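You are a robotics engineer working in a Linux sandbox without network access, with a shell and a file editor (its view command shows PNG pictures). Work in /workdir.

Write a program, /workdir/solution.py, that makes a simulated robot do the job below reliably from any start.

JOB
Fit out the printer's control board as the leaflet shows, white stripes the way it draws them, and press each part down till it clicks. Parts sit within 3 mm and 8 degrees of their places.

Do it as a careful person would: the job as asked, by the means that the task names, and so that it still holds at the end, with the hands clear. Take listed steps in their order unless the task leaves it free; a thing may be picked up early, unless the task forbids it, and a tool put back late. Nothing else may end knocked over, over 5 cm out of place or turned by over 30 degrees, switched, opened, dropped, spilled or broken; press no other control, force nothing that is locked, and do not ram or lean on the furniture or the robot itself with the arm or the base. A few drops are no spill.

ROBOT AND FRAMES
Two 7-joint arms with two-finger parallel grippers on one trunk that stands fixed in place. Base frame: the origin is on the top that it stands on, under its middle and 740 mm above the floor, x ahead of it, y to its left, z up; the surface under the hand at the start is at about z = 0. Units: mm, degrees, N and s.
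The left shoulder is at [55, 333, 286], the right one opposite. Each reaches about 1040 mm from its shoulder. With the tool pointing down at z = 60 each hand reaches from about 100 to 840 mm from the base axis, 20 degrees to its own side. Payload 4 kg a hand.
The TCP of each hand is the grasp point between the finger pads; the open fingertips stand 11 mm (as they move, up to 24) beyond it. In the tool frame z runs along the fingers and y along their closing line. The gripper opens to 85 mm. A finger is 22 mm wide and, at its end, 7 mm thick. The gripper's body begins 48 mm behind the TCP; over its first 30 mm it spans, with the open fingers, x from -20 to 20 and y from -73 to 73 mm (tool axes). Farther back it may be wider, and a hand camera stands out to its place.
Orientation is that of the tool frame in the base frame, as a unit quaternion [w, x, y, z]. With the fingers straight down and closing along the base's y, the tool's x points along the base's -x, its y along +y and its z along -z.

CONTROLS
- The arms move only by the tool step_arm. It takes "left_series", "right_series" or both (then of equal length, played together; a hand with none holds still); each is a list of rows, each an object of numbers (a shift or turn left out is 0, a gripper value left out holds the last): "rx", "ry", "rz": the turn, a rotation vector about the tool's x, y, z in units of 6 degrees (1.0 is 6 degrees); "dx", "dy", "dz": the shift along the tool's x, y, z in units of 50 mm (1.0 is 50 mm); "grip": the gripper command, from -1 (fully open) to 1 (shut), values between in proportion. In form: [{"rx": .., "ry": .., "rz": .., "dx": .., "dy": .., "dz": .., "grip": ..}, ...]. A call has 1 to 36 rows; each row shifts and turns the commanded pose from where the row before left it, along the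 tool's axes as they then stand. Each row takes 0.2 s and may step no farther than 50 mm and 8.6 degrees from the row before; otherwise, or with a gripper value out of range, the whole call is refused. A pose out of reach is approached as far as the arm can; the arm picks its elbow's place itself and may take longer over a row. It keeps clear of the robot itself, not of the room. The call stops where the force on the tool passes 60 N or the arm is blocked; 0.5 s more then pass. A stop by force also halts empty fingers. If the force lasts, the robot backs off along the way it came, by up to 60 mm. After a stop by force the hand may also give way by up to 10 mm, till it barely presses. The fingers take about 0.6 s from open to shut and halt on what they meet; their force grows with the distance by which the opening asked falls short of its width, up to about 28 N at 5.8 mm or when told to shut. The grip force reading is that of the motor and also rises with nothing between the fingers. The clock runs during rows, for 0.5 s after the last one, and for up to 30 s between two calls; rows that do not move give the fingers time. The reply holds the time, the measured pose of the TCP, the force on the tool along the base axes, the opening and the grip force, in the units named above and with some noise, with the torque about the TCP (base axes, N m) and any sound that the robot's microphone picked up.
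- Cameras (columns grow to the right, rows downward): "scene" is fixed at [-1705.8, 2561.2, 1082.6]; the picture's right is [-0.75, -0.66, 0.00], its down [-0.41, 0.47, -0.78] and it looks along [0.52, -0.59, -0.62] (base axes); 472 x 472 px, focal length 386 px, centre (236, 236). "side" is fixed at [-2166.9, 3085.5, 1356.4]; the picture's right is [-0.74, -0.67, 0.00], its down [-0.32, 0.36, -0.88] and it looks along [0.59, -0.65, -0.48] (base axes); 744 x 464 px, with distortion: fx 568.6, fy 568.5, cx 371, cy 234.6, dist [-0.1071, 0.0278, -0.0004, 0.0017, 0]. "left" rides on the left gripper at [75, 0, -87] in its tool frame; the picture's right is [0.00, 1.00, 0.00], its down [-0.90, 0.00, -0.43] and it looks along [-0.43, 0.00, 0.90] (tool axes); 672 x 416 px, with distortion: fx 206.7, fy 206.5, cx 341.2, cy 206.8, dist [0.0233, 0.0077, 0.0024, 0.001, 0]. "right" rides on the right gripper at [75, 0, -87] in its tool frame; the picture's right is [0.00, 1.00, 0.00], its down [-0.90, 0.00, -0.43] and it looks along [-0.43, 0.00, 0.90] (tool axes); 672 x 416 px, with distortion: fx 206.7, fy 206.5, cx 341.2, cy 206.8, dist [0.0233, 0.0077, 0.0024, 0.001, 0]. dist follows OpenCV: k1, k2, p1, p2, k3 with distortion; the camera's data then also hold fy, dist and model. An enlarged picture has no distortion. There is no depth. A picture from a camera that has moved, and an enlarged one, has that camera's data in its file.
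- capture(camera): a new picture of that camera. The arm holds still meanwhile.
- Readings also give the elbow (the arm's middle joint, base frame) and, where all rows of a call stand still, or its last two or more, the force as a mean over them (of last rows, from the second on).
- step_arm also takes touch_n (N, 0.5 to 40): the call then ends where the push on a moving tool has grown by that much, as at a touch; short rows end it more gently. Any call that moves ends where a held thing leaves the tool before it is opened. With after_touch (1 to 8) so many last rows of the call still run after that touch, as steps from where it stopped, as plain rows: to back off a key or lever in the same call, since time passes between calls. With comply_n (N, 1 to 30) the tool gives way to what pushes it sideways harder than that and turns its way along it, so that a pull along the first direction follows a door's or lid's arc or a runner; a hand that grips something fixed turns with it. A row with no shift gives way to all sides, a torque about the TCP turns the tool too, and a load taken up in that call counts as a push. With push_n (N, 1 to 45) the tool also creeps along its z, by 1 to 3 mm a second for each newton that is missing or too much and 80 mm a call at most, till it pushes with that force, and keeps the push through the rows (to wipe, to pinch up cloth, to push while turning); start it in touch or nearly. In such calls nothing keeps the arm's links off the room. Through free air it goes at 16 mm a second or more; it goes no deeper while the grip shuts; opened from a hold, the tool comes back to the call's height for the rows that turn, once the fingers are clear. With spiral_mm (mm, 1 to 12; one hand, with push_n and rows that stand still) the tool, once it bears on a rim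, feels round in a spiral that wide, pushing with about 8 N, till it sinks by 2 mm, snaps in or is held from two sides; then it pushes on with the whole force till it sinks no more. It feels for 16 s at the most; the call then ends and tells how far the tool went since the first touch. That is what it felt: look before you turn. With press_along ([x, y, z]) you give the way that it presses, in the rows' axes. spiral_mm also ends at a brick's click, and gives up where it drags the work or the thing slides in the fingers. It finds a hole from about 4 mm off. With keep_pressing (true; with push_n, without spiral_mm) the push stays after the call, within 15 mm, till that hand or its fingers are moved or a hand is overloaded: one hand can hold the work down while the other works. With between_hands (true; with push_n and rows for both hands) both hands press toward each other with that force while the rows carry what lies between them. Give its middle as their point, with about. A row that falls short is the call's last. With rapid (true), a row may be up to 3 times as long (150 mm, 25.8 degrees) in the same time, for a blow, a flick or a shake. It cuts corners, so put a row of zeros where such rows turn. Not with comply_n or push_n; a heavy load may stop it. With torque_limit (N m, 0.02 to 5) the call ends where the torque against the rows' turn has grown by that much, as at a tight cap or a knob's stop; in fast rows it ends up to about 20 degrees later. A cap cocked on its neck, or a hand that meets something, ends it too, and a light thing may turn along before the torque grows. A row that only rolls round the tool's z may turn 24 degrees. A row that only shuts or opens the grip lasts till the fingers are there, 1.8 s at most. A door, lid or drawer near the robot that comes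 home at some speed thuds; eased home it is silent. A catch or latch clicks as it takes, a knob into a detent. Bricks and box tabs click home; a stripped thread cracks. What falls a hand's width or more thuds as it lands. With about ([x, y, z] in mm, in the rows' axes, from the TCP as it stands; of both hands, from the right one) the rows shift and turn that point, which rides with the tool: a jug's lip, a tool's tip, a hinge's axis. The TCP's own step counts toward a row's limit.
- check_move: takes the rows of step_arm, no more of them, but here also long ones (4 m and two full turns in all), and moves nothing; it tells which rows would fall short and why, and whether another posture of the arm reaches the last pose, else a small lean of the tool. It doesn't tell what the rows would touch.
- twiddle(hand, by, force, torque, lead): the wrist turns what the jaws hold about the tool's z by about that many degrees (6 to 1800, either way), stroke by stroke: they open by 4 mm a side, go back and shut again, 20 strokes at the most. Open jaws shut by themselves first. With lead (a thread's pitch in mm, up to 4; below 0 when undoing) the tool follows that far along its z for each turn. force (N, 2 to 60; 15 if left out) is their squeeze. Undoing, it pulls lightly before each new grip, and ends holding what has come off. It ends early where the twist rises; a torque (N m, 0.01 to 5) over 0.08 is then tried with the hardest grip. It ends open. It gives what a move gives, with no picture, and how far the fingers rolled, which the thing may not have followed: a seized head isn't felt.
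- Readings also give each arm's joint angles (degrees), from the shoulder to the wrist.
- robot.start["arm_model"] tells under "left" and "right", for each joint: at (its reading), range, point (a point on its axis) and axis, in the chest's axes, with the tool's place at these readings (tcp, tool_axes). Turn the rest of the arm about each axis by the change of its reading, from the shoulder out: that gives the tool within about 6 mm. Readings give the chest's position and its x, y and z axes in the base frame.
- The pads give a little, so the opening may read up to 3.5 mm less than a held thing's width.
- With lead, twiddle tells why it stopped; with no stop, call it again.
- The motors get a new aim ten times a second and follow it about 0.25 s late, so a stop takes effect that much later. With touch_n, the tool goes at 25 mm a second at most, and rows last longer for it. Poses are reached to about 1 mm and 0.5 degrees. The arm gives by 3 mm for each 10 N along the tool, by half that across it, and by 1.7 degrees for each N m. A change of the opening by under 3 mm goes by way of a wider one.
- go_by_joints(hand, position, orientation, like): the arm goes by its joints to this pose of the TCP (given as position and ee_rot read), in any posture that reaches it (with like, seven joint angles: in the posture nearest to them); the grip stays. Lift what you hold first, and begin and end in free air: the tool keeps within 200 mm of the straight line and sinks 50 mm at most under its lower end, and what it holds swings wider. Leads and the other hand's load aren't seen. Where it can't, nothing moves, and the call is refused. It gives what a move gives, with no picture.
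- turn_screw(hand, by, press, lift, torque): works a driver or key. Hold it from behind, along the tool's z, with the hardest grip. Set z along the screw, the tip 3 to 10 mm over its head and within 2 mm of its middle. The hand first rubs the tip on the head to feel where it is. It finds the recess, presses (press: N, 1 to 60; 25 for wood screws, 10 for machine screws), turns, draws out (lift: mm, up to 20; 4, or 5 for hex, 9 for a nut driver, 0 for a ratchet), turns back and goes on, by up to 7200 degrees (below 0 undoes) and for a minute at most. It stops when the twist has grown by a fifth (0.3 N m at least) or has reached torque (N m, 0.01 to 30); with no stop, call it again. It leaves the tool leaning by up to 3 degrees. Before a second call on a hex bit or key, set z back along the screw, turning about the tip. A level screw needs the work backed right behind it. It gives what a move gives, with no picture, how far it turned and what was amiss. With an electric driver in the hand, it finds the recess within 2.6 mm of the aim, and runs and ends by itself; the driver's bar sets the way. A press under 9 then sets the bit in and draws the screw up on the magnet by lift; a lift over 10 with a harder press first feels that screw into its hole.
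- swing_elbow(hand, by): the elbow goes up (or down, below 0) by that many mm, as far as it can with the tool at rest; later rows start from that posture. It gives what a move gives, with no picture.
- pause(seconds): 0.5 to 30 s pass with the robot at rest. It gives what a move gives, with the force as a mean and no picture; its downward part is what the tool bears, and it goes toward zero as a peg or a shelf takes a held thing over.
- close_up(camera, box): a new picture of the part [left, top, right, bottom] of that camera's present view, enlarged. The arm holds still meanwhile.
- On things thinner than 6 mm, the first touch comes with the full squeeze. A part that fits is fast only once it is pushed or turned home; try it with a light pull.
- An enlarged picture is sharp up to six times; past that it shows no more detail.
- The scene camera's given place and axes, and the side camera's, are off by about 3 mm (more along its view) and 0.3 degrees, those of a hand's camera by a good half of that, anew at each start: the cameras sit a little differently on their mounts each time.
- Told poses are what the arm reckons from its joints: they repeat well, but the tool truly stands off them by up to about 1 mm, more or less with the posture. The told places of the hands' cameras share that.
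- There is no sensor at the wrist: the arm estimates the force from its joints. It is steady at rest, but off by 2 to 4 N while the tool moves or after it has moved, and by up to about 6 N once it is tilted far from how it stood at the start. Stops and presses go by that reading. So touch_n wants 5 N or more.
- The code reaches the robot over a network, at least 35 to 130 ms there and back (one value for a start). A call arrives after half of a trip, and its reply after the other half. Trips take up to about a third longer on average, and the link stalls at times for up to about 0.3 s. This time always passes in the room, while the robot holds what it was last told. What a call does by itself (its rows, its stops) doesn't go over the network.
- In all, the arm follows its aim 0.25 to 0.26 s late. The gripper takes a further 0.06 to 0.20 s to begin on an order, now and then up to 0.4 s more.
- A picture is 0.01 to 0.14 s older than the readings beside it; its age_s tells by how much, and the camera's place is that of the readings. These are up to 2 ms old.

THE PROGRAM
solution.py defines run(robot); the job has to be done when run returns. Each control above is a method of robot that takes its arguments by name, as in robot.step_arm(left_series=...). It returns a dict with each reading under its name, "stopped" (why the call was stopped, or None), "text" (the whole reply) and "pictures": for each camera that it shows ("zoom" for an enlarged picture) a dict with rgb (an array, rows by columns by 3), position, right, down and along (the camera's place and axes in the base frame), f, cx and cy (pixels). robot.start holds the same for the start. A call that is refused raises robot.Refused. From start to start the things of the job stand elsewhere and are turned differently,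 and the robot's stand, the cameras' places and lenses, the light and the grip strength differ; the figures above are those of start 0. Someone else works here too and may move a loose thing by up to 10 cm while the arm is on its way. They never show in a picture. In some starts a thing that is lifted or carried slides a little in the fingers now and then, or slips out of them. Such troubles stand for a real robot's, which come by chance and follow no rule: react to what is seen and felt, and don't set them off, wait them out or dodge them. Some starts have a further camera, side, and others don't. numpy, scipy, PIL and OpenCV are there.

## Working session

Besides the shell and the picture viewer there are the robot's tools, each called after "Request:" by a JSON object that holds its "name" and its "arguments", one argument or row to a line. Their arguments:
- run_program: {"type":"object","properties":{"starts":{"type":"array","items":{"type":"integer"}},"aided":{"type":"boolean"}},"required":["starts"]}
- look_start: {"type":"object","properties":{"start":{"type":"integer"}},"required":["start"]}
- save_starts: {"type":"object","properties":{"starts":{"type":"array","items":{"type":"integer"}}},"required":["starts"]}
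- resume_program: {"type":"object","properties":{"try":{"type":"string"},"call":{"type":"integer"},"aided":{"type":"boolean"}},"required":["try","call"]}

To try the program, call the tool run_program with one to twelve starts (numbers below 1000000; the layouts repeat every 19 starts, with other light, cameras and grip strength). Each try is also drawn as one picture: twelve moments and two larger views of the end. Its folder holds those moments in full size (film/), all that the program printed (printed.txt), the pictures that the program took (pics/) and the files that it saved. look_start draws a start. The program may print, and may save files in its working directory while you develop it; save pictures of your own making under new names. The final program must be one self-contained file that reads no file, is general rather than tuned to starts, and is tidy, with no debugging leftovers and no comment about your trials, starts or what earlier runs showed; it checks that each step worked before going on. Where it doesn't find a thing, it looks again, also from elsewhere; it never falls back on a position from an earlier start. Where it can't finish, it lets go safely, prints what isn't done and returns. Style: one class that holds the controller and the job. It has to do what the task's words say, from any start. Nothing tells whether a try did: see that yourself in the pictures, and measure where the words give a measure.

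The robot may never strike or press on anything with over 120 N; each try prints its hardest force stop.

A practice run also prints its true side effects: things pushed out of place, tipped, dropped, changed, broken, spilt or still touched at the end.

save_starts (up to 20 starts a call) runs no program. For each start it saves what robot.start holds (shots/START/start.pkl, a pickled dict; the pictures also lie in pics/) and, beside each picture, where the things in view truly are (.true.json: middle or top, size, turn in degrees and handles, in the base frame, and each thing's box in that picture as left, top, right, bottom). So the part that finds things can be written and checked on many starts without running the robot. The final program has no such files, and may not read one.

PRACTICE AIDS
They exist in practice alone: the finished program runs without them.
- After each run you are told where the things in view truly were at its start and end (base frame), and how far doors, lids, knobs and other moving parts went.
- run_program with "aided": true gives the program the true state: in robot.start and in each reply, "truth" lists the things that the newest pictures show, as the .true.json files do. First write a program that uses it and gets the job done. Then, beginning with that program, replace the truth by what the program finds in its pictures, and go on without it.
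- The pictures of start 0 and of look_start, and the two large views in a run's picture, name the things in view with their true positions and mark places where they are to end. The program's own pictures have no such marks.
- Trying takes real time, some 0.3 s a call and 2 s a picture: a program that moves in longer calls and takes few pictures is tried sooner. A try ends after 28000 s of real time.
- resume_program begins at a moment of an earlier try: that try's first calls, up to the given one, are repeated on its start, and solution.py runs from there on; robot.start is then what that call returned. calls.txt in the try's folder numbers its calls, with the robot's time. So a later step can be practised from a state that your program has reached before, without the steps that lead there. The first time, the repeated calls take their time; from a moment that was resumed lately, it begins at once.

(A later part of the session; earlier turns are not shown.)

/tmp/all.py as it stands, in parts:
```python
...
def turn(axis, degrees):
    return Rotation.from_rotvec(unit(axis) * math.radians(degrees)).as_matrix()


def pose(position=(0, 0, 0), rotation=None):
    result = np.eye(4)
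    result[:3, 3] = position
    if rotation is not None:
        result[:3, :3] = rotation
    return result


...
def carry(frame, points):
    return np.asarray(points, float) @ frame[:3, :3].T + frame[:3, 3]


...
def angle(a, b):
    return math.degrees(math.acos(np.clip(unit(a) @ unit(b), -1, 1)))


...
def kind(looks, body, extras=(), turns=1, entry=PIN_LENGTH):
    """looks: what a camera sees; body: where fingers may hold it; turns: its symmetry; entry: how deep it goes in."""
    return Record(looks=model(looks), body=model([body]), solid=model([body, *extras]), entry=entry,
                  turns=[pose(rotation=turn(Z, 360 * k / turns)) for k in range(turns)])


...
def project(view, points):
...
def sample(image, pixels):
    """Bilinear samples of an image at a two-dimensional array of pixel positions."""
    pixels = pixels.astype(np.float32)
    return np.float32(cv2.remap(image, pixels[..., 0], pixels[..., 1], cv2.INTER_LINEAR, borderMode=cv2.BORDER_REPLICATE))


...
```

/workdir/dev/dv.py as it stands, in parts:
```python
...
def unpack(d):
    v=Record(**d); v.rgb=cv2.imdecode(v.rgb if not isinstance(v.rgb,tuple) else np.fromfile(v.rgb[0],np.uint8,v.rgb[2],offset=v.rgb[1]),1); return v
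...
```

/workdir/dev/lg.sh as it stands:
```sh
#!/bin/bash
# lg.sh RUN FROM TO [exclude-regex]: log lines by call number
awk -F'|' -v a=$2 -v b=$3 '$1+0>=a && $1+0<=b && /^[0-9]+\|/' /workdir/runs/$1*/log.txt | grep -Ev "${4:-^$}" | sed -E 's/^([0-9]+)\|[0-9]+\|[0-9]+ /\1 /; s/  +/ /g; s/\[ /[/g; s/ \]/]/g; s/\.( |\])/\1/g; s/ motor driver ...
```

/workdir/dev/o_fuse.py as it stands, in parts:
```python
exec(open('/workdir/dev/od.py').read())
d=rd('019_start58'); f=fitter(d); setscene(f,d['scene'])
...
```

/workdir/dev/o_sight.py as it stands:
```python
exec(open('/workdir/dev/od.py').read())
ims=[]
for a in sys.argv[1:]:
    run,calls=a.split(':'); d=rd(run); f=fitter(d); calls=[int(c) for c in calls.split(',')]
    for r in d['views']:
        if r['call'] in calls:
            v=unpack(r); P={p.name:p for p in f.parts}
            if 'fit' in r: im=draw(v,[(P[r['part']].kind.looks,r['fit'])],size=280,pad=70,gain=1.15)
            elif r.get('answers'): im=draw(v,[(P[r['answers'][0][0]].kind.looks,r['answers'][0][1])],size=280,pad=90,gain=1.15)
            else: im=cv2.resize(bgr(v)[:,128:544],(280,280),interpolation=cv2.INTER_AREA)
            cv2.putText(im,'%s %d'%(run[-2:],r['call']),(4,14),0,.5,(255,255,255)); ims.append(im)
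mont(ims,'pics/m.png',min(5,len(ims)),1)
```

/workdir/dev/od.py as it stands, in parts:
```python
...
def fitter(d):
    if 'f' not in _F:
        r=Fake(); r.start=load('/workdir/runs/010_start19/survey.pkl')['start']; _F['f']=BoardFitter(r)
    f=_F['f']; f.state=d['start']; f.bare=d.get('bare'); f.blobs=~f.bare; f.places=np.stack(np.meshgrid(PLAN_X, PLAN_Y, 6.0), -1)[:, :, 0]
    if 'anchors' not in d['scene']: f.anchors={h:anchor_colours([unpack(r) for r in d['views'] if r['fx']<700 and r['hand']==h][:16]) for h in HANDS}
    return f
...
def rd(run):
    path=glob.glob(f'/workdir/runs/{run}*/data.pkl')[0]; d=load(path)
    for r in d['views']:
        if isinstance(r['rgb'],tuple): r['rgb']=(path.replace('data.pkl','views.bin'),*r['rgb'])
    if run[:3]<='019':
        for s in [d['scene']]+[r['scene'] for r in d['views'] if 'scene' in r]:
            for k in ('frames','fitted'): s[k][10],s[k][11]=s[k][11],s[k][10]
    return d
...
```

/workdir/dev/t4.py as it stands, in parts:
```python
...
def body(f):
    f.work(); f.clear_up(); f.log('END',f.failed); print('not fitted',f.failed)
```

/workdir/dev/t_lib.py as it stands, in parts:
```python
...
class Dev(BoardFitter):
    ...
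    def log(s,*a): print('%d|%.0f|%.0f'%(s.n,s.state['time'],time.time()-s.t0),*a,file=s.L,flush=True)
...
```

Request:
{"name": "run_program", "arguments": {
  "starts": [80,78,60,64,67,68,75,71]
}}

```text
start 80: the program ran to its end; ended at 2228 s after 1039 calls; force stops 0; side effects: cb terminal bed is still touched; picture: runs/020_start80/film.png
truly, at the start (base frame, mm): control board middle [417.0, 102.0, 21.0], turned -90.0 degrees; purple motor driver middle [281.0, 15.0, 7.0], turned -78.0 degrees; green motor driver middle [273.0, 197.0, 7.0], turned -129.0 degrees; orange motor driver middle [399.0, 331.0, 11.0], turned -142.0 degrees; processor module middle [215.0, 147.0, 7.0], turned 129.0 degrees; bed relay middle [219.0, 63.0, 12.0], turned 90.0 degrees; blue fuse middle [402.0, -202.0, 11.0], turned 1.0 degrees; red fuse middle [352.0, -70.0, 7.0], turned -89.0 degrees; green terminal plug middle [305.0, 55.0, 12.0], turned -29.0 degrees; grey terminal plug middle [293.0, -272.0, 12.0], turned 89.0 degrees; purple heat sink middle [289.0, 477.0, 7.0], turned 21.0 degrees; green heat sink middle [223.0, 286.0, 11.0], turned -101.0 degrees; red heat sink middle [191.0, 257.0, 7.0], turned -29.0 degrees; fan bridge middle [554.0, 422.0, 24.0], turned 51.0 degrees; board leaflet middle [586.0, 102.0, 133.0], turned -90.0 degrees; right module tray middle [292.0, -161.0, 7.0], turned -89.0 degrees
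truly, at the end (base frame, mm): control board middle [417.0, 102.0, 21.0], turned -90.0 degrees; purple motor driver middle [447.0, 150.0, 32.0], turned -90.0 degrees; green motor driver middle [447.0, 118.0, 32.0], turned -90.0 degrees; red motor driver middle [447.0, 86.0, 32.0], turned -90.0 degrees; orange motor driver middle [447.0, 54.0, 32.0], turned -90.0 degrees; processor module middle [391.0, 102.0, 33.0], turned -90.0 degrees; bed relay middle [391.0, 66.0, 37.0], turned -90.0 degrees; blue fuse middle [402.0, -203.0, 11.0], turned 1.0 degrees; red fuse middle [391.0, 164.0, 34.0], turned 90.0 degrees; green terminal plug middle [372.0, 31.0, 80.0], turned 0.0 degrees; grey terminal plug middle [408.0, 32.0, 37.0], turned -90.0 degrees; purple heat sink middle [445.0, 150.0, 44.0], turned -90.0 degrees; green heat sink middle [445.0, 118.0, 44.0], turned 0.0 degrees; red heat sink middle [445.0, 86.0, 44.0], turned 0.0 degrees; orange heat sink middle [445.0, 54.0, 44.0], turned 0.0 degrees; fan bridge middle [554.0, 422.0, 24.0], turned 51.0 degrees
EXC

start 78: the program ran to its end; ended at 1259 s after 672 calls; force stops 0; side effects: none; picture: runs/020_start78/film.png
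truly, at the start (base frame, mm): control board middle [364.0, 113.0, 21.0], turned -91.0 degrees; purple motor driver middle [231.0, 193.0, 7.0], turned -109.0 degrees; green motor driver middle [608.0, 453.0, 7.0], turned -36.0 degrees; red motor driver middle [561.0, 439.0, 7.0], turned 47.0 degrees; orange motor driver middle [244.0, 321.0, 14.0], turned 176.0 degrees; processor module middle [86.0, -48.0, 7.0], turned 145.0 degrees; bed relay middle [214.0, 62.0, 12.0], turned 38.0 degrees; blue fuse middle [255.0, 8.0, 3.0], turned 164.0 degrees; green terminal plug middle [87.0, -112.0, 12.0], turned -125.0 degrees; grey terminal plug middle [178.0, 141.0, 12.0], turned -1.0 degrees; green heat sink middle [305.0, 504.0, 7.0], turned 142.0 degrees; red heat sink middle [285.0, 253.0, 7.0], turned -139.0 degrees; fan bridge middle [438.0, 460.0, 24.0], turned -90.0 degrees; board leaflet middle [532.0, 111.0, 133.0], turned -91.0 degrees; right module tray middle [268.0, -100.0, 7.0], turned -90.0 degrees; left module tray middle [271.0, 388.0, 7.0], turned -95.0 degrees
truly, at the end (base frame, mm): control board middle [364.0, 113.0, 21.0], turned -91.0 degrees; green motor driver middle [394.0, 129.0, 32.0], turned -91.0 degrees; red motor driver middle [394.0, 97.0, 32.0], turned -91.0 degrees; processor module middle [337.0, 113.0, 32.0], turned -91.0 degrees; bed relay middle [337.0, 77.0, 37.0], turned 89.0 degrees; blue fuse middle [338.0, 147.0, 34.0], turned 89.0 degrees; red fuse middle [337.0, 175.0, 34.0], turned 90.0 degrees; green terminal plug middle [321.0, 43.0, 37.0], turned -90.0 degrees; grey terminal plug middle [354.0, 43.0, 37.0], turned -92.0 degrees; green heat sink middle [392.0, 129.0, 44.0], turned 0.0 degrees; red heat sink middle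 [392.0, 97.0, 44.0], turned -91.0 degrees; fan bridge middle [394.0, 113.0, 46.0], turned -91.0 degrees; blue lead middle [263.0, -590.0, 3.0]; yellow lead middle [287.0, -530.0, 3.0]; red lead middle [311.0, -590.0, 3.0]; black plug middle [335.0, -580.0, 8.0], turned 180.0 degrees
not fitted []

start 60: the program ran to its end; ended at 1830 s after 989 calls; force stops 0; side effects: none; picture: runs/020_start60/film.png
truly, at the start (base frame, mm): control board middle [189.0, -31.0, 21.0], turned 93.0 degrees; purple motor driver middle [327.0, 59.0, 7.0], turned -173.0 degrees; green motor driver middle [388.0, 205.0, 11.0], turned 123.0 degrees; red motor driver middle [253.0, 302.0, 11.0], turned -143.0 degrees; orange motor driver middle [429.0, -52.0, 7.0], turned -151.0 degrees; processor module middle [359.0, -178.0, 15.0], turned 175.0 degrees; bed relay middle [306.0, -372.0, 12.0], turned -15.0 degrees; blue fuse middle [160.0, -200.0, 3.0], turned 45.0 degrees; red fuse middle [211.0, -181.0, 9.0], turned 177.0 degrees; green terminal plug middle [393.0, -305.0, 16.0], turned -41.0 degrees; grey terminal plug middle [211.0, -290.0, 12.0], turned 131.0 degrees; purple heat sink middle [331.0, 361.0, 7.0], turned 121.0 degrees; green heat sink middle [418.0, 66.0, 7.0], turned -71.0 degrees; red heat sink middle [399.0, 297.0, 11.0], turned -174.0 degrees; orange heat sink middle [268.0, 430.0, 7.0], turned -151.0 degrees; fan bridge middle [314.0, 118.0, 24.0], turned -4.0 degrees
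truly, at the end (base frame, mm): control board middle [189.0, -31.0, 21.0], turned 93.0 degrees; purple motor driver middle [161.0, -80.0, 32.0], turned 93.0 degrees; green motor driver middle [160.0, -48.0, 32.0], turned 93.0 degrees; red motor driver middle [158.0, -16.0, 32.0], turned 93.0 degrees; orange motor driver middle [156.0, 16.0, 32.0], turned 93.0 degrees; processor module middle [215.0, -29.0, 32.0], turned 93.0 degrees; bed relay middle [213.0, 7.0, 37.0], turned -87.0 degrees; blue fuse middle [218.0, -63.0, 34.0], turned -87.0 degrees; red fuse middle [219.0, -91.0, 34.0], turned -87.0 degrees; green terminal plug middle [304.0, 4.0, 12.0], turned 30.0 degrees; grey terminal plug middle [194.0, 40.0, 37.0], turned 93.0 degrees; purple heat sink middle [163.0, -80.0, 44.0], turned 3.0 degrees; green heat sink middle [161.0, -48.0, 44.0], turned -87.0 degrees; red heat sink middle [160.0, -16.0, 44.0], turned -177.0 degrees; orange heat sink middle [158.0, 16.0, 44.0], turned 93.0 degrees; fan bridge middle [159.0, -32.0, 46.0], turned 93.0 degrees
not fitted ['green terminal plug']

start 64: the program ran to its end; ended at 1512 s after 845 calls; force stops 0; side effects: cb terminal bed is still touched; picture: runs/020_start64/film.png
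truly, at the start (base frame, mm): control board middle [454.0, -63.0, 21.0], turned -90.0 degrees; purple motor driver middle [316.0, 84.0, 7.0], turned 164.0 degrees; green motor driver middle [446.0, 212.0, 11.0], turned -128.0 degrees; red motor driver middle [230.0, 41.0, 7.0], turned 139.0 degrees; processor module middle [408.0, -240.0, 13.0], turned -24.0 degrees; bed relay middle [233.0, -94.0, 12.0], turned 54.0 degrees; blue fuse middle [396.0, -334.0, 11.0], turned -155.0 degrees; red fuse middle [311.0, -107.0, 3.0], turned -75.0 degrees; green terminal plug middle [195.0, -155.0, 12.0], turned -32.0 degrees; purple heat sink middle [295.0, -27.0, 7.0], turned 13.0 degrees; green heat sink middle [275.0, -63.0, 7.0], turned -63.0 degrees; red heat sink middle [407.0, 72.0, 7.0], turned -45.0 degrees; orange heat sink middle [272.0, 44.0, 7.0], turned 16.0 degrees; fan bridge middle [574.0, 290.0, 24.0], turned 116.0 degrees; board leaflet middle [622.0, -62.0, 133.0], turned -90.0 degrees; left module tray middle [357.0, 224.0, 7.0], turned -79.0 degrees
truly, at the end (base frame, mm): control board middle [454.0, -63.0, 21.0], turned -90.0 degrees; purple motor driver middle [483.0, -15.0, 32.0], turned -90.0 degrees; green motor driver middle [484.0, -47.0, 32.0], turned -90.0 degrees; red motor driver middle [484.0, -79.0, 32.0], turned -90.0 degrees; orange motor driver middle [484.0, -111.0, 32.0], turned -90.0 degrees; processor module middle [427.0, -64.0, 32.0], turned -89.0 degrees; bed relay middle [427.0, -100.0, 37.0], turned 90.0 degrees; blue fuse middle [427.0, -30.0, 34.0], turned -90.0 degrees; red fuse middle [426.0, -2.0, 34.0], turned 91.0 degrees; green terminal plug middle [412.0, -133.0, 84.0], turned -89.0 degrees; grey terminal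 plug middle [446.0, -133.0, 37.0], turned -90.0 degrees; purple heat sink middle [481.0, -15.0, 44.0], turned 1.0 degrees; green heat sink middle [482.0, -47.0, 44.0], turned 0.0 degrees; red heat sink middle [482.0, -79.0, 44.0], turned -89.0 degrees; orange heat sink middle [482.0, -111.0, 44.0], turned 90.0 degrees; fan bridge middle [574.0, 290.0, 24.0], turned 116.0 degrees
EXC

start 67: the program ran to its end; ended at 1193 s after 656 calls; force stops 0; side effects: none; picture: runs/020_start67/film.png
truly, at the start (base frame, mm): control board middle [323.0, 188.0, 21.0], turned -176.0 degrees; green motor driver middle [306.0, 315.0, 7.0], turned -1.0 degrees; red motor driver middle [411.0, 553.0, 11.0], turned -95.0 degrees; orange motor driver middle [156.0, 418.0, 7.0], turned 79.0 degrees; processor module middle [471.0, 197.0, 7.0], turned 0.0 degrees; bed relay middle [421.0, 51.0, 16.0], turned 40.0 degrees; red fuse middle [182.0, 268.0, 3.0], turned 24.0 degrees; green terminal plug middle [212.0, 76.0, 12.0], turned 35.0 degrees; grey terminal plug middle [341.0, -163.0, 12.0], turned 36.0 degrees; purple heat sink middle [375.0, 641.0, 7.0], turned 112.0 degrees; green heat sink middle [441.0, 462.0, 11.0], turned 46.0 degrees; red heat sink middle [560.0, 519.0, 7.0], turned -4.0 degrees; orange heat sink middle [357.0, 358.0, 7.0], turned -31.0 degrees; fan bridge middle [616.0, 634.0, 24.0], turned 134.0 degrees; right module tray middle [386.0, -16.0, 7.0], turned -91.0 degrees; left module tray middle [368.0, 500.0, 7.0], turned -90.0 degrees
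truly, at the end (base frame, mm): control board middle [322.0, 189.0, 21.0], turned -176.0 degrees; green motor driver middle [341.0, 160.0, 32.0], turned -176.0 degrees; red motor driver middle [309.0, 157.0, 32.0], turned -176.0 degrees; orange motor driver middle [277.0, 155.0, 32.0], turned -176.0 degrees; processor module middle [320.0, 216.0, 32.0], turned -176.0 degrees; bed relay middle [284.0, 213.0, 37.0], turned 4.0 degrees; blue fuse middle [354.0, 218.0, 34.0], turned -176.0 degrees; red fuse middle [382.0, 221.0, 34.0], turned 4.0 degrees; green terminal plug middle [249.0, 225.0, 36.0], turned -175.0 degrees; grey terminal plug middle [252.0, 192.0, 36.0], turned -176.0 degrees; purple heat sink middle [372.0, 164.0, 44.0], turned -86.0 degrees; green heat sink middle [340.0, 162.0, 44.0], turned -86.0 degrees; red heat sink middle [309.0, 159.0, 44.0], turned -86.0 degrees; orange heat sink middle [277.0, 157.0, 44.0], turned 94.0 degrees; fan bridge middle [325.0, 159.0, 46.0], turned -176.0 degrees
not fitted []

start 68: the program ran to its end; ended at 1246 s after 596 calls; force stops 0; side effects: cb terminal bed is still touched; picture: runs/020_start68/film.png
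truly, at the start (base frame, mm): control board middle [458.0, 150.0, 21.0], turned -90.0 degrees; purple motor driver middle [238.0, 76.0, 7.0], turned 112.0 degrees; green motor driver middle [174.0, 390.0, 7.0], turned -98.0 degrees; red motor driver middle [205.0, 187.0, 7.0], turned 27.0 degrees; orange motor driver middle [305.0, 284.0, 7.0], turned 31.0 degrees; processor module middle [327.0, -229.0, 7.0], turned -59.0 degrees; bed relay middle [307.0, 156.0, 12.0], turned 43.0 degrees; blue fuse middle [268.0, -22.0, 13.0], turned -111.0 degrees; red fuse middle [351.0, 190.0, 3.0], turned 49.0 degrees; green terminal plug middle [141.0, -36.0, 12.0], turned 86.0 degrees; grey terminal plug middle [352.0, 17.0, 12.0], turned -135.0 degrees; purple heat sink middle [688.0, 467.0, 7.0], turned -111.0 degrees; green heat sink middle [448.0, 351.0, 11.0], turned -167.0 degrees; red heat sink middle [340.0, 57.0, 7.0], turned 114.0 degrees; orange heat sink middle [349.0, 239.0, 7.0], turned 149.0 degrees; fan bridge middle [602.0, 413.0, 24.0], turned 3.0 degrees
truly, at the end (base frame, mm): control board middle [458.0, 150.0, 21.0], turned -90.0 degrees; purple motor driver middle [488.0, 198.0, 32.0], turned -90.0 degrees; red motor driver middle [488.0, 134.0, 32.0], turned -90.0 degrees; orange motor driver middle [488.0, 102.0, 32.0], turned -90.0 degrees; bed relay middle [431.0, 114.0, 37.0], turned 90.0 degrees; blue fuse middle [432.0, 184.0, 34.0], turned 90.0 degrees; red fuse middle [431.0, 212.0, 34.0], turned 90.0 degrees; green terminal plug middle [351.0, 116.0, 57.0], turned 0.0 degrees; grey terminal plug middle [450.0, 80.0, 37.0], turned -90.0 degrees; purple heat sink middle [486.0, 198.0, 44.0], turned 0.0 degrees; green heat sink middle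 [486.0, 166.0, 44.0], turned -180.0 degrees; red heat sink middle [486.0, 134.0, 44.0], turned 90.0 degrees; orange heat sink middle [486.0, 102.0, 44.0], turned -180.0 degrees; fan bridge middle [602.0, 413.0, 24.0], turned 3.0 degrees; right module tray middle [368.0, -100.0, 7.0], turned -90.0 degrees; board leaflet middle [626.0, 150.0, 133.0], turned -90.0 degrees
EXC

start 75: the program ran to its end; ended at 1329 s after 723 calls; force stops 0; side effects: cb terminal bed is still touched; picture: runs/020_start75/film.png
truly, at the start (base frame, mm): control board middle [458.0, 150.0, 21.0], turned -90.0 degrees; purple motor driver middle [282.0, 248.0, 7.0], turned 147.0 degrees; green motor driver middle [351.0, 268.0, 7.0], turned 173.0 degrees; red motor driver middle [490.0, 352.0, 7.0], turned 24.0 degrees; processor module middle [386.0, -156.0, 11.0], turned -88.0 degrees; bed relay middle [420.0, 18.0, 12.0], turned 78.0 degrees; blue fuse middle [314.0, 129.0, 3.0], turned -127.0 degrees; red fuse middle [357.0, 27.0, 3.0], turned 11.0 degrees; green terminal plug middle [296.0, 74.0, 12.0], turned -25.0 degrees; grey terminal plug middle [448.0, -117.0, 16.0], turned 27.0 degrees; purple heat sink middle [518.0, 403.0, 7.0], turned -116.0 degrees; green heat sink middle [287.0, 209.0, 7.0], turned 180.0 degrees; red heat sink middle [339.0, 188.0, 7.0], turned 126.0 degrees; orange heat sink middle [195.0, 155.0, 7.0], turned 10.0 degrees; fan bridge middle [608.0, 578.0, 24.0], turned 21.0 degrees; right module tray middle [384.0, -110.0, 7.0], turned -100.0 degrees
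truly, at the end (base frame, mm): control board middle [458.0, 150.0, 21.0], turned -90.0 degrees; green motor driver middle [488.0, 166.0, 32.0], turned -90.0 degrees; red motor driver middle [488.0, 134.0, 32.0], turned -90.0 degrees; orange motor driver middle [488.0, 102.0, 32.0], turned -90.0 degrees; processor module middle [431.0, 150.0, 32.0], turned -90.0 degrees; bed relay middle [432.0, 114.0, 38.0], turned 90.0 degrees; blue fuse middle [432.0, 184.0, 34.0], turned 90.0 degrees; red fuse middle [432.0, 212.0, 34.0], turned 90.0 degrees; green terminal plug middle [416.0, 79.0, 84.0], turned -90.0 degrees; grey terminal plug middle [449.0, 80.0, 37.0], turned -90.0 degrees; purple heat sink middle [486.0, 198.0, 44.0], turned 90.0 degrees; red heat sink middle [486.0, 134.0, 44.0], turned 0.0 degrees; orange heat sink middle [486.0, 102.0, 44.0], turned -90.0 degrees; fan bridge middle [608.0, 578.0, 24.0], turned 21.0 degrees; board leaflet middle [626.0, 150.0, 133.0], turned -90.0 degrees; right module tray middle [384.0, -110.0, 7.0], turned -100.0 degrees
EXC

start 71: the program ran to its end; ended at 1245 s after 654 calls; force stops 0; side effects: none; picture: runs/020_start71/film.png
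truly, at the start (base frame, mm): control board middle [458.0, 50.0, 21.0], turned -90.0 degrees; green motor driver middle [432.0, 502.0, 7.0], turned -1.0 degrees; orange motor driver middle [333.0, 25.0, 7.0], turned 142.0 degrees; blue fuse middle [392.0, -87.0, 3.0], turned 28.0 degrees; red fuse middle [314.0, -282.0, 12.0], turned 90.0 degrees; green terminal plug middle [416.0, -317.0, 12.0], turned 18.0 degrees; grey terminal plug middle [344.0, -208.0, 16.0], turned 148.0 degrees; purple heat sink middle [435.0, 209.0, 7.0], turned 72.0 degrees; red heat sink middle [442.0, 280.0, 11.0], turned -66.0 degrees; orange heat sink middle [371.0, 380.0, 11.0], turned -153.0 degrees; fan bridge middle [532.0, 401.0, 24.0], turned -115.0 degrees; right module tray middle [368.0, -200.0, 7.0], turned -90.0 degrees; board leaflet middle [626.0, 50.0, 133.0], turned -90.0 degrees; left module tray middle [339.0, 316.0, 7.0], turned -90.0 degrees; black plug middle [435.0, -380.0, 8.0], turned 0.0 degrees; yellow plug middle [387.0, -378.0, 8.0], turned 0.0 degrees
truly, at the end (base frame, mm): control board middle [458.0, 50.0, 21.0], turned -90.0 degrees; green motor driver middle [488.0, 66.0, 32.0], turned -90.0 degrees; red motor driver middle [488.0, 34.0, 32.0], turned -90.0 degrees; orange motor driver middle [488.0, 2.0, 32.0], turned -90.0 degrees; processor module middle [431.0, 50.0, 33.0], turned -90.0 degrees; bed relay middle [431.0, 14.0, 37.0], turned -90.0 degrees; blue fuse middle [432.0, 84.0, 34.0], turned 90.0 degrees; red fuse middle [431.0, 112.0, 34.0], turned 89.0 degrees; green terminal plug middle [416.0, -20.0, 36.0], turned -90.0 degrees; grey terminal plug middle [449.0, -20.0, 37.0], turned -90.0 degrees; purple heat sink middle [486.0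, 98.0, 44.0], turned 180.0 degrees; red heat sink middle [486.0, 34.0, 44.0], turned -180.0 degrees; orange heat sink middle [486.0, 2.0, 44.0], turned 90.0 degrees; fan bridge middle [488.0, 50.0, 46.0], turned 90.0 degrees
not fitted []
```

```bash
cd /workdir; pkill -f 'sleep 30'; awk 'NR%12==1' /tmp/mem.log | head -12; grep -A14 Traceback runs/020_start75/log.txt | tail -8 | cut -c1-150; n=$(grep '===== green terminal' runs/020_start75/log.txt | cut -d'|' -f1); W=150 dev/lg.sh 020_start75 $n 2000 | head -50
```

```text
15:06:56 331 0.44 14968 176 python3.13 13776 125 process_api 8716 0 python3.13 
15:12:58 2922 8.58 405716 56 python3.13 405056 59 python3.13 402380 54 python3.13 
15:18:59 2919 1.88 406268 127 python3.13 405200 127 python3.13 402860 108 python3.13 
15:24:59 2913 1.61 406276 159 python3.13 405200 166 python3.13 402864 152 python3.13 
15:31:00 2929 3.01 415292 243 python3.13 406276 233 python3.13 405200 242 python3.13 
15:37:01 2971 2.33 415292 316 python3.13 406276 293 python3.13 405200 296 python3.13 
15:43:02 1698 0.91 429504 384 python3.13 405200 344 python3.13 365888 324 python3.13 
15:49:03 1043 0.57 452080 478 python3.13 365888 377 python3.13 16548 8 python3.13 
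15:55:03 759 0.44 460144 571 python3.13 16564 9 python3.13 16428 9 python3.13 
16:01:04 754 0.11 460144 640 python3.13 16440 10 python3.13 14968 198 python3.13 
16:07:04 310 0.00 14968 200 python3.13 13912 155 process_api 3896 0 ps 
16:13:05 304 0.00 14968 202 python3.13 13912 156 process_api 3896 0 ps 
  File "solution.py", line 1974, in work
    if not waiting or not self.fit(waiting[0]):
                          ~~~~~~~~^^^^^^^^^^^^
  File "solution.py", line 2070, in _fit
    s.log('=====',p.name,p.frame is not None and s.desc(p,p.frame)); r=BoardFitter.fit(s,p); s.log('FITTED' if r else 'NOT FITTED',p.name); s.save()
                                                                       ~~~~~~~~~~~~~~~^^^^^
  File "solution.py", line 1940, in fit
    self.deliver(self.working)
502 seat True True [0.1 -0.1 0.1] [0 0.4 0.1] f0.92
502 FITTED greyP
502 ===== greenP greenP c[295.1 74 11.8] up[0.01 0 1] yaw-25
502 plan greenP right w16 lean0 c1.1 cost 1.5 SEAT
505 sight d[0.1 0 -0.2] [0.2 0.6 -0.3] f0.91 c0.96
507 sight d[0 0 0] [0 0 0.1] f0.87 c0.87
508 slide True z35.6 err[0.2 0.1 -0.1] F[0 0 1] 
509 set_gap gap 15.9 force 36 F[-0.7 0.2 0.8]
512 hold True [0.1 -0.1 0.1] [0 0 0.1] f0.86 nostripe 
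512 plan greenP right w16 lean0 c1.1 cost 1.5 SEAT
514 board True [-0.1 0.2 0] yaw 0.09 z0.8 s0.79
515 hold True [0.2 -0.1 0] [0 0 0] f0.94 nostripe 
517 plan greenP right w16 lean0 c1.1 cost 1.5 SEAT
519 board True [-0.2 0.2 0.1] yaw -0.00 z0.9 s0.77
520 hold True [0.2 -0.1 0.1] [0 0 0] f0.89 nostripe 
522 plan greenP right w16 lean0 c1.1 cost 7.3 STAGE greenP c[352 116 11.6] up[0 0 1] yaw0
524 hold True [0.1 -0.1 0.1] [0 -0.1 0] f0.82 nostripe 
526 slide True z33.9 err[0.1 0.4 1.5] F[0 1 5] 
527 slide True z34.6 err[0.1 0.4 0.8] F[0 1 5] 
531 sight d[0 0.1 0.1] [0 0 -0.3] f0.78 c0.96
531 plan greenP right w16 lean0 c1.1 cost 1.5 SEAT
534 sight d[0.2 0.2 0] [0 0 0.1] f0.75 c0.96
536 sight d[-0.2 -0.4 -0.2] [0 0 -0.2] f0.77 c0.84
537 slide True z35.5 err[0.3 -0.2 -0.5] F[0 0 2] 
538 set_gap gap 15.9 force 37 F[0.9 -0.3 2.2]
541 hold True [0 -0.1 0] [0 -0.1 -0.1] f0.82 nostripe 
541 plan greenP right w16 lean0 c1.1 cost 1.5 SEAT
543 board True [0.1 0 -0.1] yaw 0.00 z0.8 s0.80
544 hold True [0.1 -0.2 0] [0.2 1 -0.4] f0.87 nostripe 
546 plan greenP right w16 lean0 c1.1 cost 1.5 SEAT
548 board True [-0.1 -0.3 -0.2] yaw -0.02 z0.6 s0.81
549 hold True [0 0 0] [0 0 0] f0.87 nostripe 
551 plan greenP right w16 lean0 c1.1 cost 8.7 STAGE greenP c[352 116 11.6] up[0 0 1] yaw0
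553 hold True [0 0 0.1] [0 -0.1 0] f0.74 
555 slide True z33.8 err[0.4 0.3 1.5] F[-1 -1 4] 
556 slide True z34.5 err[0.4 0.4 0.8] F[-1 0 4] 
560 sight d[0 0.2 0.1] [0 0 -0.6] f0.81 c0.96
560 plan greenP right w16 lean0 c1.1 cost 1.5 SEAT
563 sight d[0.1 -0.2 -0.1] [0 0 0] f0.79 c0.95
565 sight d[0 -0.1 0] [0 0 -0.1] f0.89 c0.85
566 slide True z35.6 err[-0.5 -0.2 -0.3] F[-1 1 1] 
567 set_gap gap 15.9 force 37 F[0.1 0.3 1.1]
570 hold True [0 -0.2 0] [-0.1 0 0] f0.84 nostripe 
570 plan greenP right w16 lean0 c1.1 cost 1.5 SEAT
572 board True [0 0.2 0.2] yaw 0.03 z0.8 s0.78
573 hold True [0.1 -0.2 0] [0 0.1 0] f0.74 nostripe 
575 plan greenP right w16 lean0 c1.1 cost 1.5 SEAT
577 board True [0 0 0.1] yaw -0.02 z0.9 s0.77
578 hold True [0.1 -0.2 0] [0 0.1 0] f0.77 nostripe 
580 plan greenP right w16 lean0 c1.1 cost 10.3 STAGE greenP c[352 116 11.6] up[0 0 1] yaw0
```

```bash
cd /workdir && for p in $(pgrep -f 'while true' ); do kill $p 2>/dev/null; done; for s in 75 68 64 80; do grep -A30 Traceback runs/020_start$s/log.txt | tail -4 | cut -c1-150; done; grep -c nostripe runs/020_*/log.txt; c60=$(grep -m1 -A60 '===== green terminal' runs/020_start60/log.txt | grep hold | head -2 | cut -d'|' -f1 | tr '\n' ',' | sed 's/,$//'); c64=$(grep -m1 -A60 '===== green terminal' runs/020_start64/log.txt | grep hold | head -2 | cut -d'|' -f1 | tr '\n' ',' | sed 's/,$//'); OMP_NUM_THREADS=1 python3 dev/o_sight.py 020_start75:505,512,515,553,494 020_start60:$c60 020_start64:$c64
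```

```text
    shown = max((other for other in self.parts if other.kind is kind and not other.fitted),
                key=lambda other: own_colour(view, kind.looks, view.tool @ hold, other.colour) + 0.25 * (other is part))
ValueError: max() iterable argument is empty

    shown = max((other for other in self.parts if other.kind is kind and not other.fitted),
                key=lambda other: own_colour(view, kind.looks, view.tool @ hold, other.colour) + 0.25 * (other is part))
ValueError: max() iterable argument is empty

    shown = max((other for other in self.parts if other.kind is kind and not other.fitted),
                key=lambda other: own_colour(view, kind.looks, view.tool @ hold, other.colour) + 0.25 * (other is part))
ValueError: max() iterable argument is empty

    shown = max((other for other in self.parts if other.kind is kind and not other.fitted),
                key=lambda other: own_colour(view, kind.looks, view.tool @ hold, other.colour) + 0.25 * (other is part))
ValueError: max() iterable argument is empty

runs/020_start60/log.txt:41
runs/020_start64/log.txt:36
runs/020_start67/log.txt:5
runs/020_start68/log.txt:6
runs/020_start71/log.txt:3
runs/020_start75/log.txt:22
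runs/020_start78/log.txt:9
runs/020_start80/log.txt:13
```

View /workdir/pics/m.png

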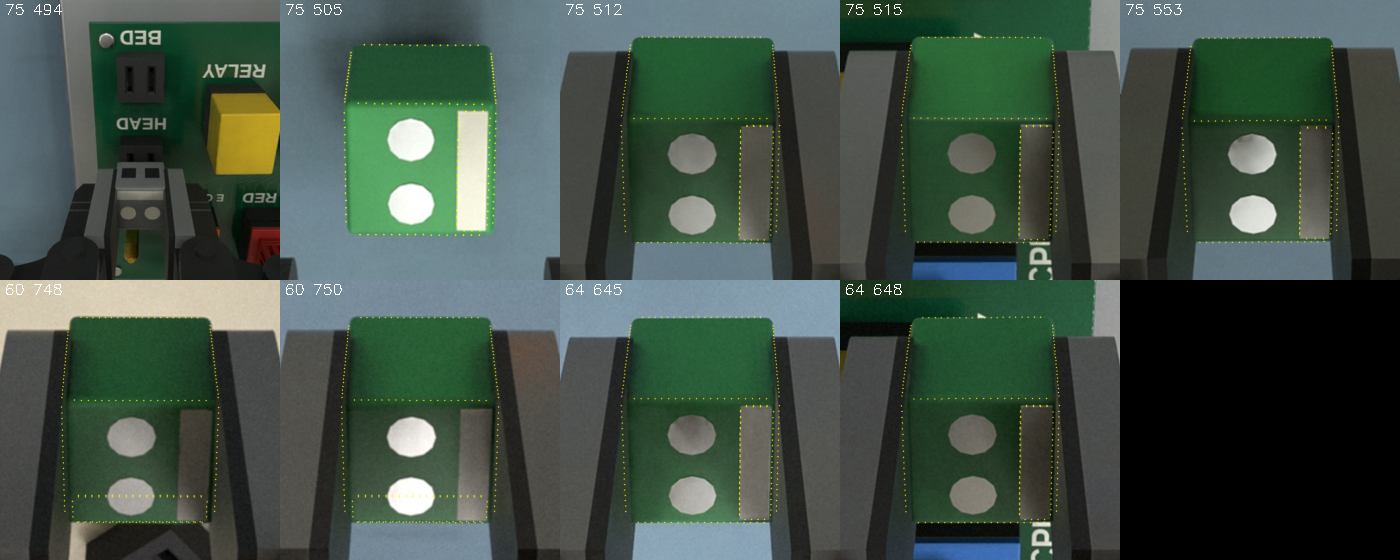

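```bash
cd /workdir && cat > /tmp/a.py <<'E'
exec(open('/workdir/dev/od.py').read())
def contrasts(view,kind,frame):
    stripe = kind.looks.paints.index('white')
    low, high = kind.looks.low[stripe], kind.looks.high[stripe]
    edge, outward = min(low[1], high[1], key=abs), np.sign(low[1])
    spots = np.array([[(x, edge + outward * y, high[2]) for x in np.linspace(0.8 * low[0], 0.8 * high[0], 15)] for y in (1.2, 0.7, -0.7, -1.2)])
    turns = [pose(rotation=turn(Z, yaw)) for yaw in range(0, 360, 90 if np.ptp(kind.body.size[:2]) < 1 else 180)]
    shades = np.log([sample(view.rgb, project(view, carry(frame @ one, spots))).min(-1) + 6 for one in turns])
    return np.median(shades[:, :2].mean(1) - shades[:, 2:].mean(1), 1)
R={}
for run in sorted(glob.glob('/workdir/runs/020*'))+sorted(glob.glob('/workdir/runs/019_start[57][078]')):
    run=run.split('/')[-1]; d=rd(run); f=fitter(d); P={p.name:p for p in f.parts}
    for r in d['views']:
        if 'fit' in r and 'white' in P[r['part']].kind.looks.paints:
            k=P[r['part']].kind; a=angle(r['fit'][:3,2],r['pose'][:3,3]-r['fit'][:3,3])
            if a>80: continue
            c=contrasts(unpack(r),k,r['fit']); s=np.sort(c)
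            R.setdefault((r['part'],r['held'] is not None),[]).append((s[-1],s[-2],a,c.argmax(),run[-2:],r['call']))
for key,L in sorted(R.items()):
    A=np.array([l[:4] for l in L]); print(key,len(L),'best',np.percentile(A[:,0],[0,5,50]),'2nd',np.percentile(A[:,1],[50,95,100]),'turned',int((A[:,3]>0).sum()),[(l[4],l[5],'%.2f %.2f a%.0f'%l[:3]) for l in L if l[0]<.15 or l[0]-l[1]<.1][:5])
E
OMP_NUM_THREADS=1 python3 /tmp/a.py
```

```text
('blue processor module', False) 39 best [0.71 0.73 1.2 ] 2nd [0.   0.03 0.03] turned 2 []
('blue processor module', True) 37 best [0.22 0.63 0.93] 2nd [0.01 0.02 0.03] turned 0 []
('green motor driver', False) 40 best [0.63 0.75 1.03] 2nd [0.02 0.06 0.1 ] turned 0 []
('green motor driver', True) 37 best [-0.03  0.47  0.84] 2nd [0.06 0.12 0.16] turned 1 [('78', 125, '-0.03 -0.05 a77')]
('green terminal plug', False) 110 best [0.47 0.52 0.74] 2nd [0.   0.04 0.08] turned 2 []
('green terminal plug', True) 174 best [0.01 0.22 0.41] 2nd [0.03 0.07 0.13] turned 40 [('68', 486, '0.04 -0.03 a59'), ('68', 488, '0.01 -0.01 a59'), ('78', 593, '0.09 0.01 a37'), ('78', 598, '0.14 -0.03 a53'), ('78', 604, '0.08 -0.00 a43')]
('grey terminal plug', False) 33 best [0.28 0.29 0.4 ] 2nd [0.01 0.08 0.11] turned 0 []
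('grey terminal plug', True) 34 best [0.15 0.19 0.38] 2nd [-0.03  0.11  0.15] turned 2 [('67', 564, '0.15 0.02 a48')]
('orange motor driver', False) 42 best [0.75 0.87 1.26] 2nd [0.01 0.04 0.07] turned 0 []
('orange motor driver', True) 39 best [0.32 0.49 0.99] 2nd [-0.04  0.05  0.06] turned 0 []
('purple motor driver', False) 48 best [0.64 0.69 0.89] 2nd [0.02 0.06 0.07] turned 2 []
('purple motor driver', True) 43 best [0.13 0.44 0.68] 2nd [-0.02  0.08  0.11] turned 0 [('67', 100, '0.14 0.04 a77'), ('67', 103, '0.13 0.05 a77')]
('red motor driver', False) 33 best [0.38 0.76 1.11] 2nd [0.02 0.07 0.13] turned 0 []
('red motor driver', True) 33 best [0.32 0.64 0.9 ] 2nd [0.06 0.11 0.14] turned 0 []
```

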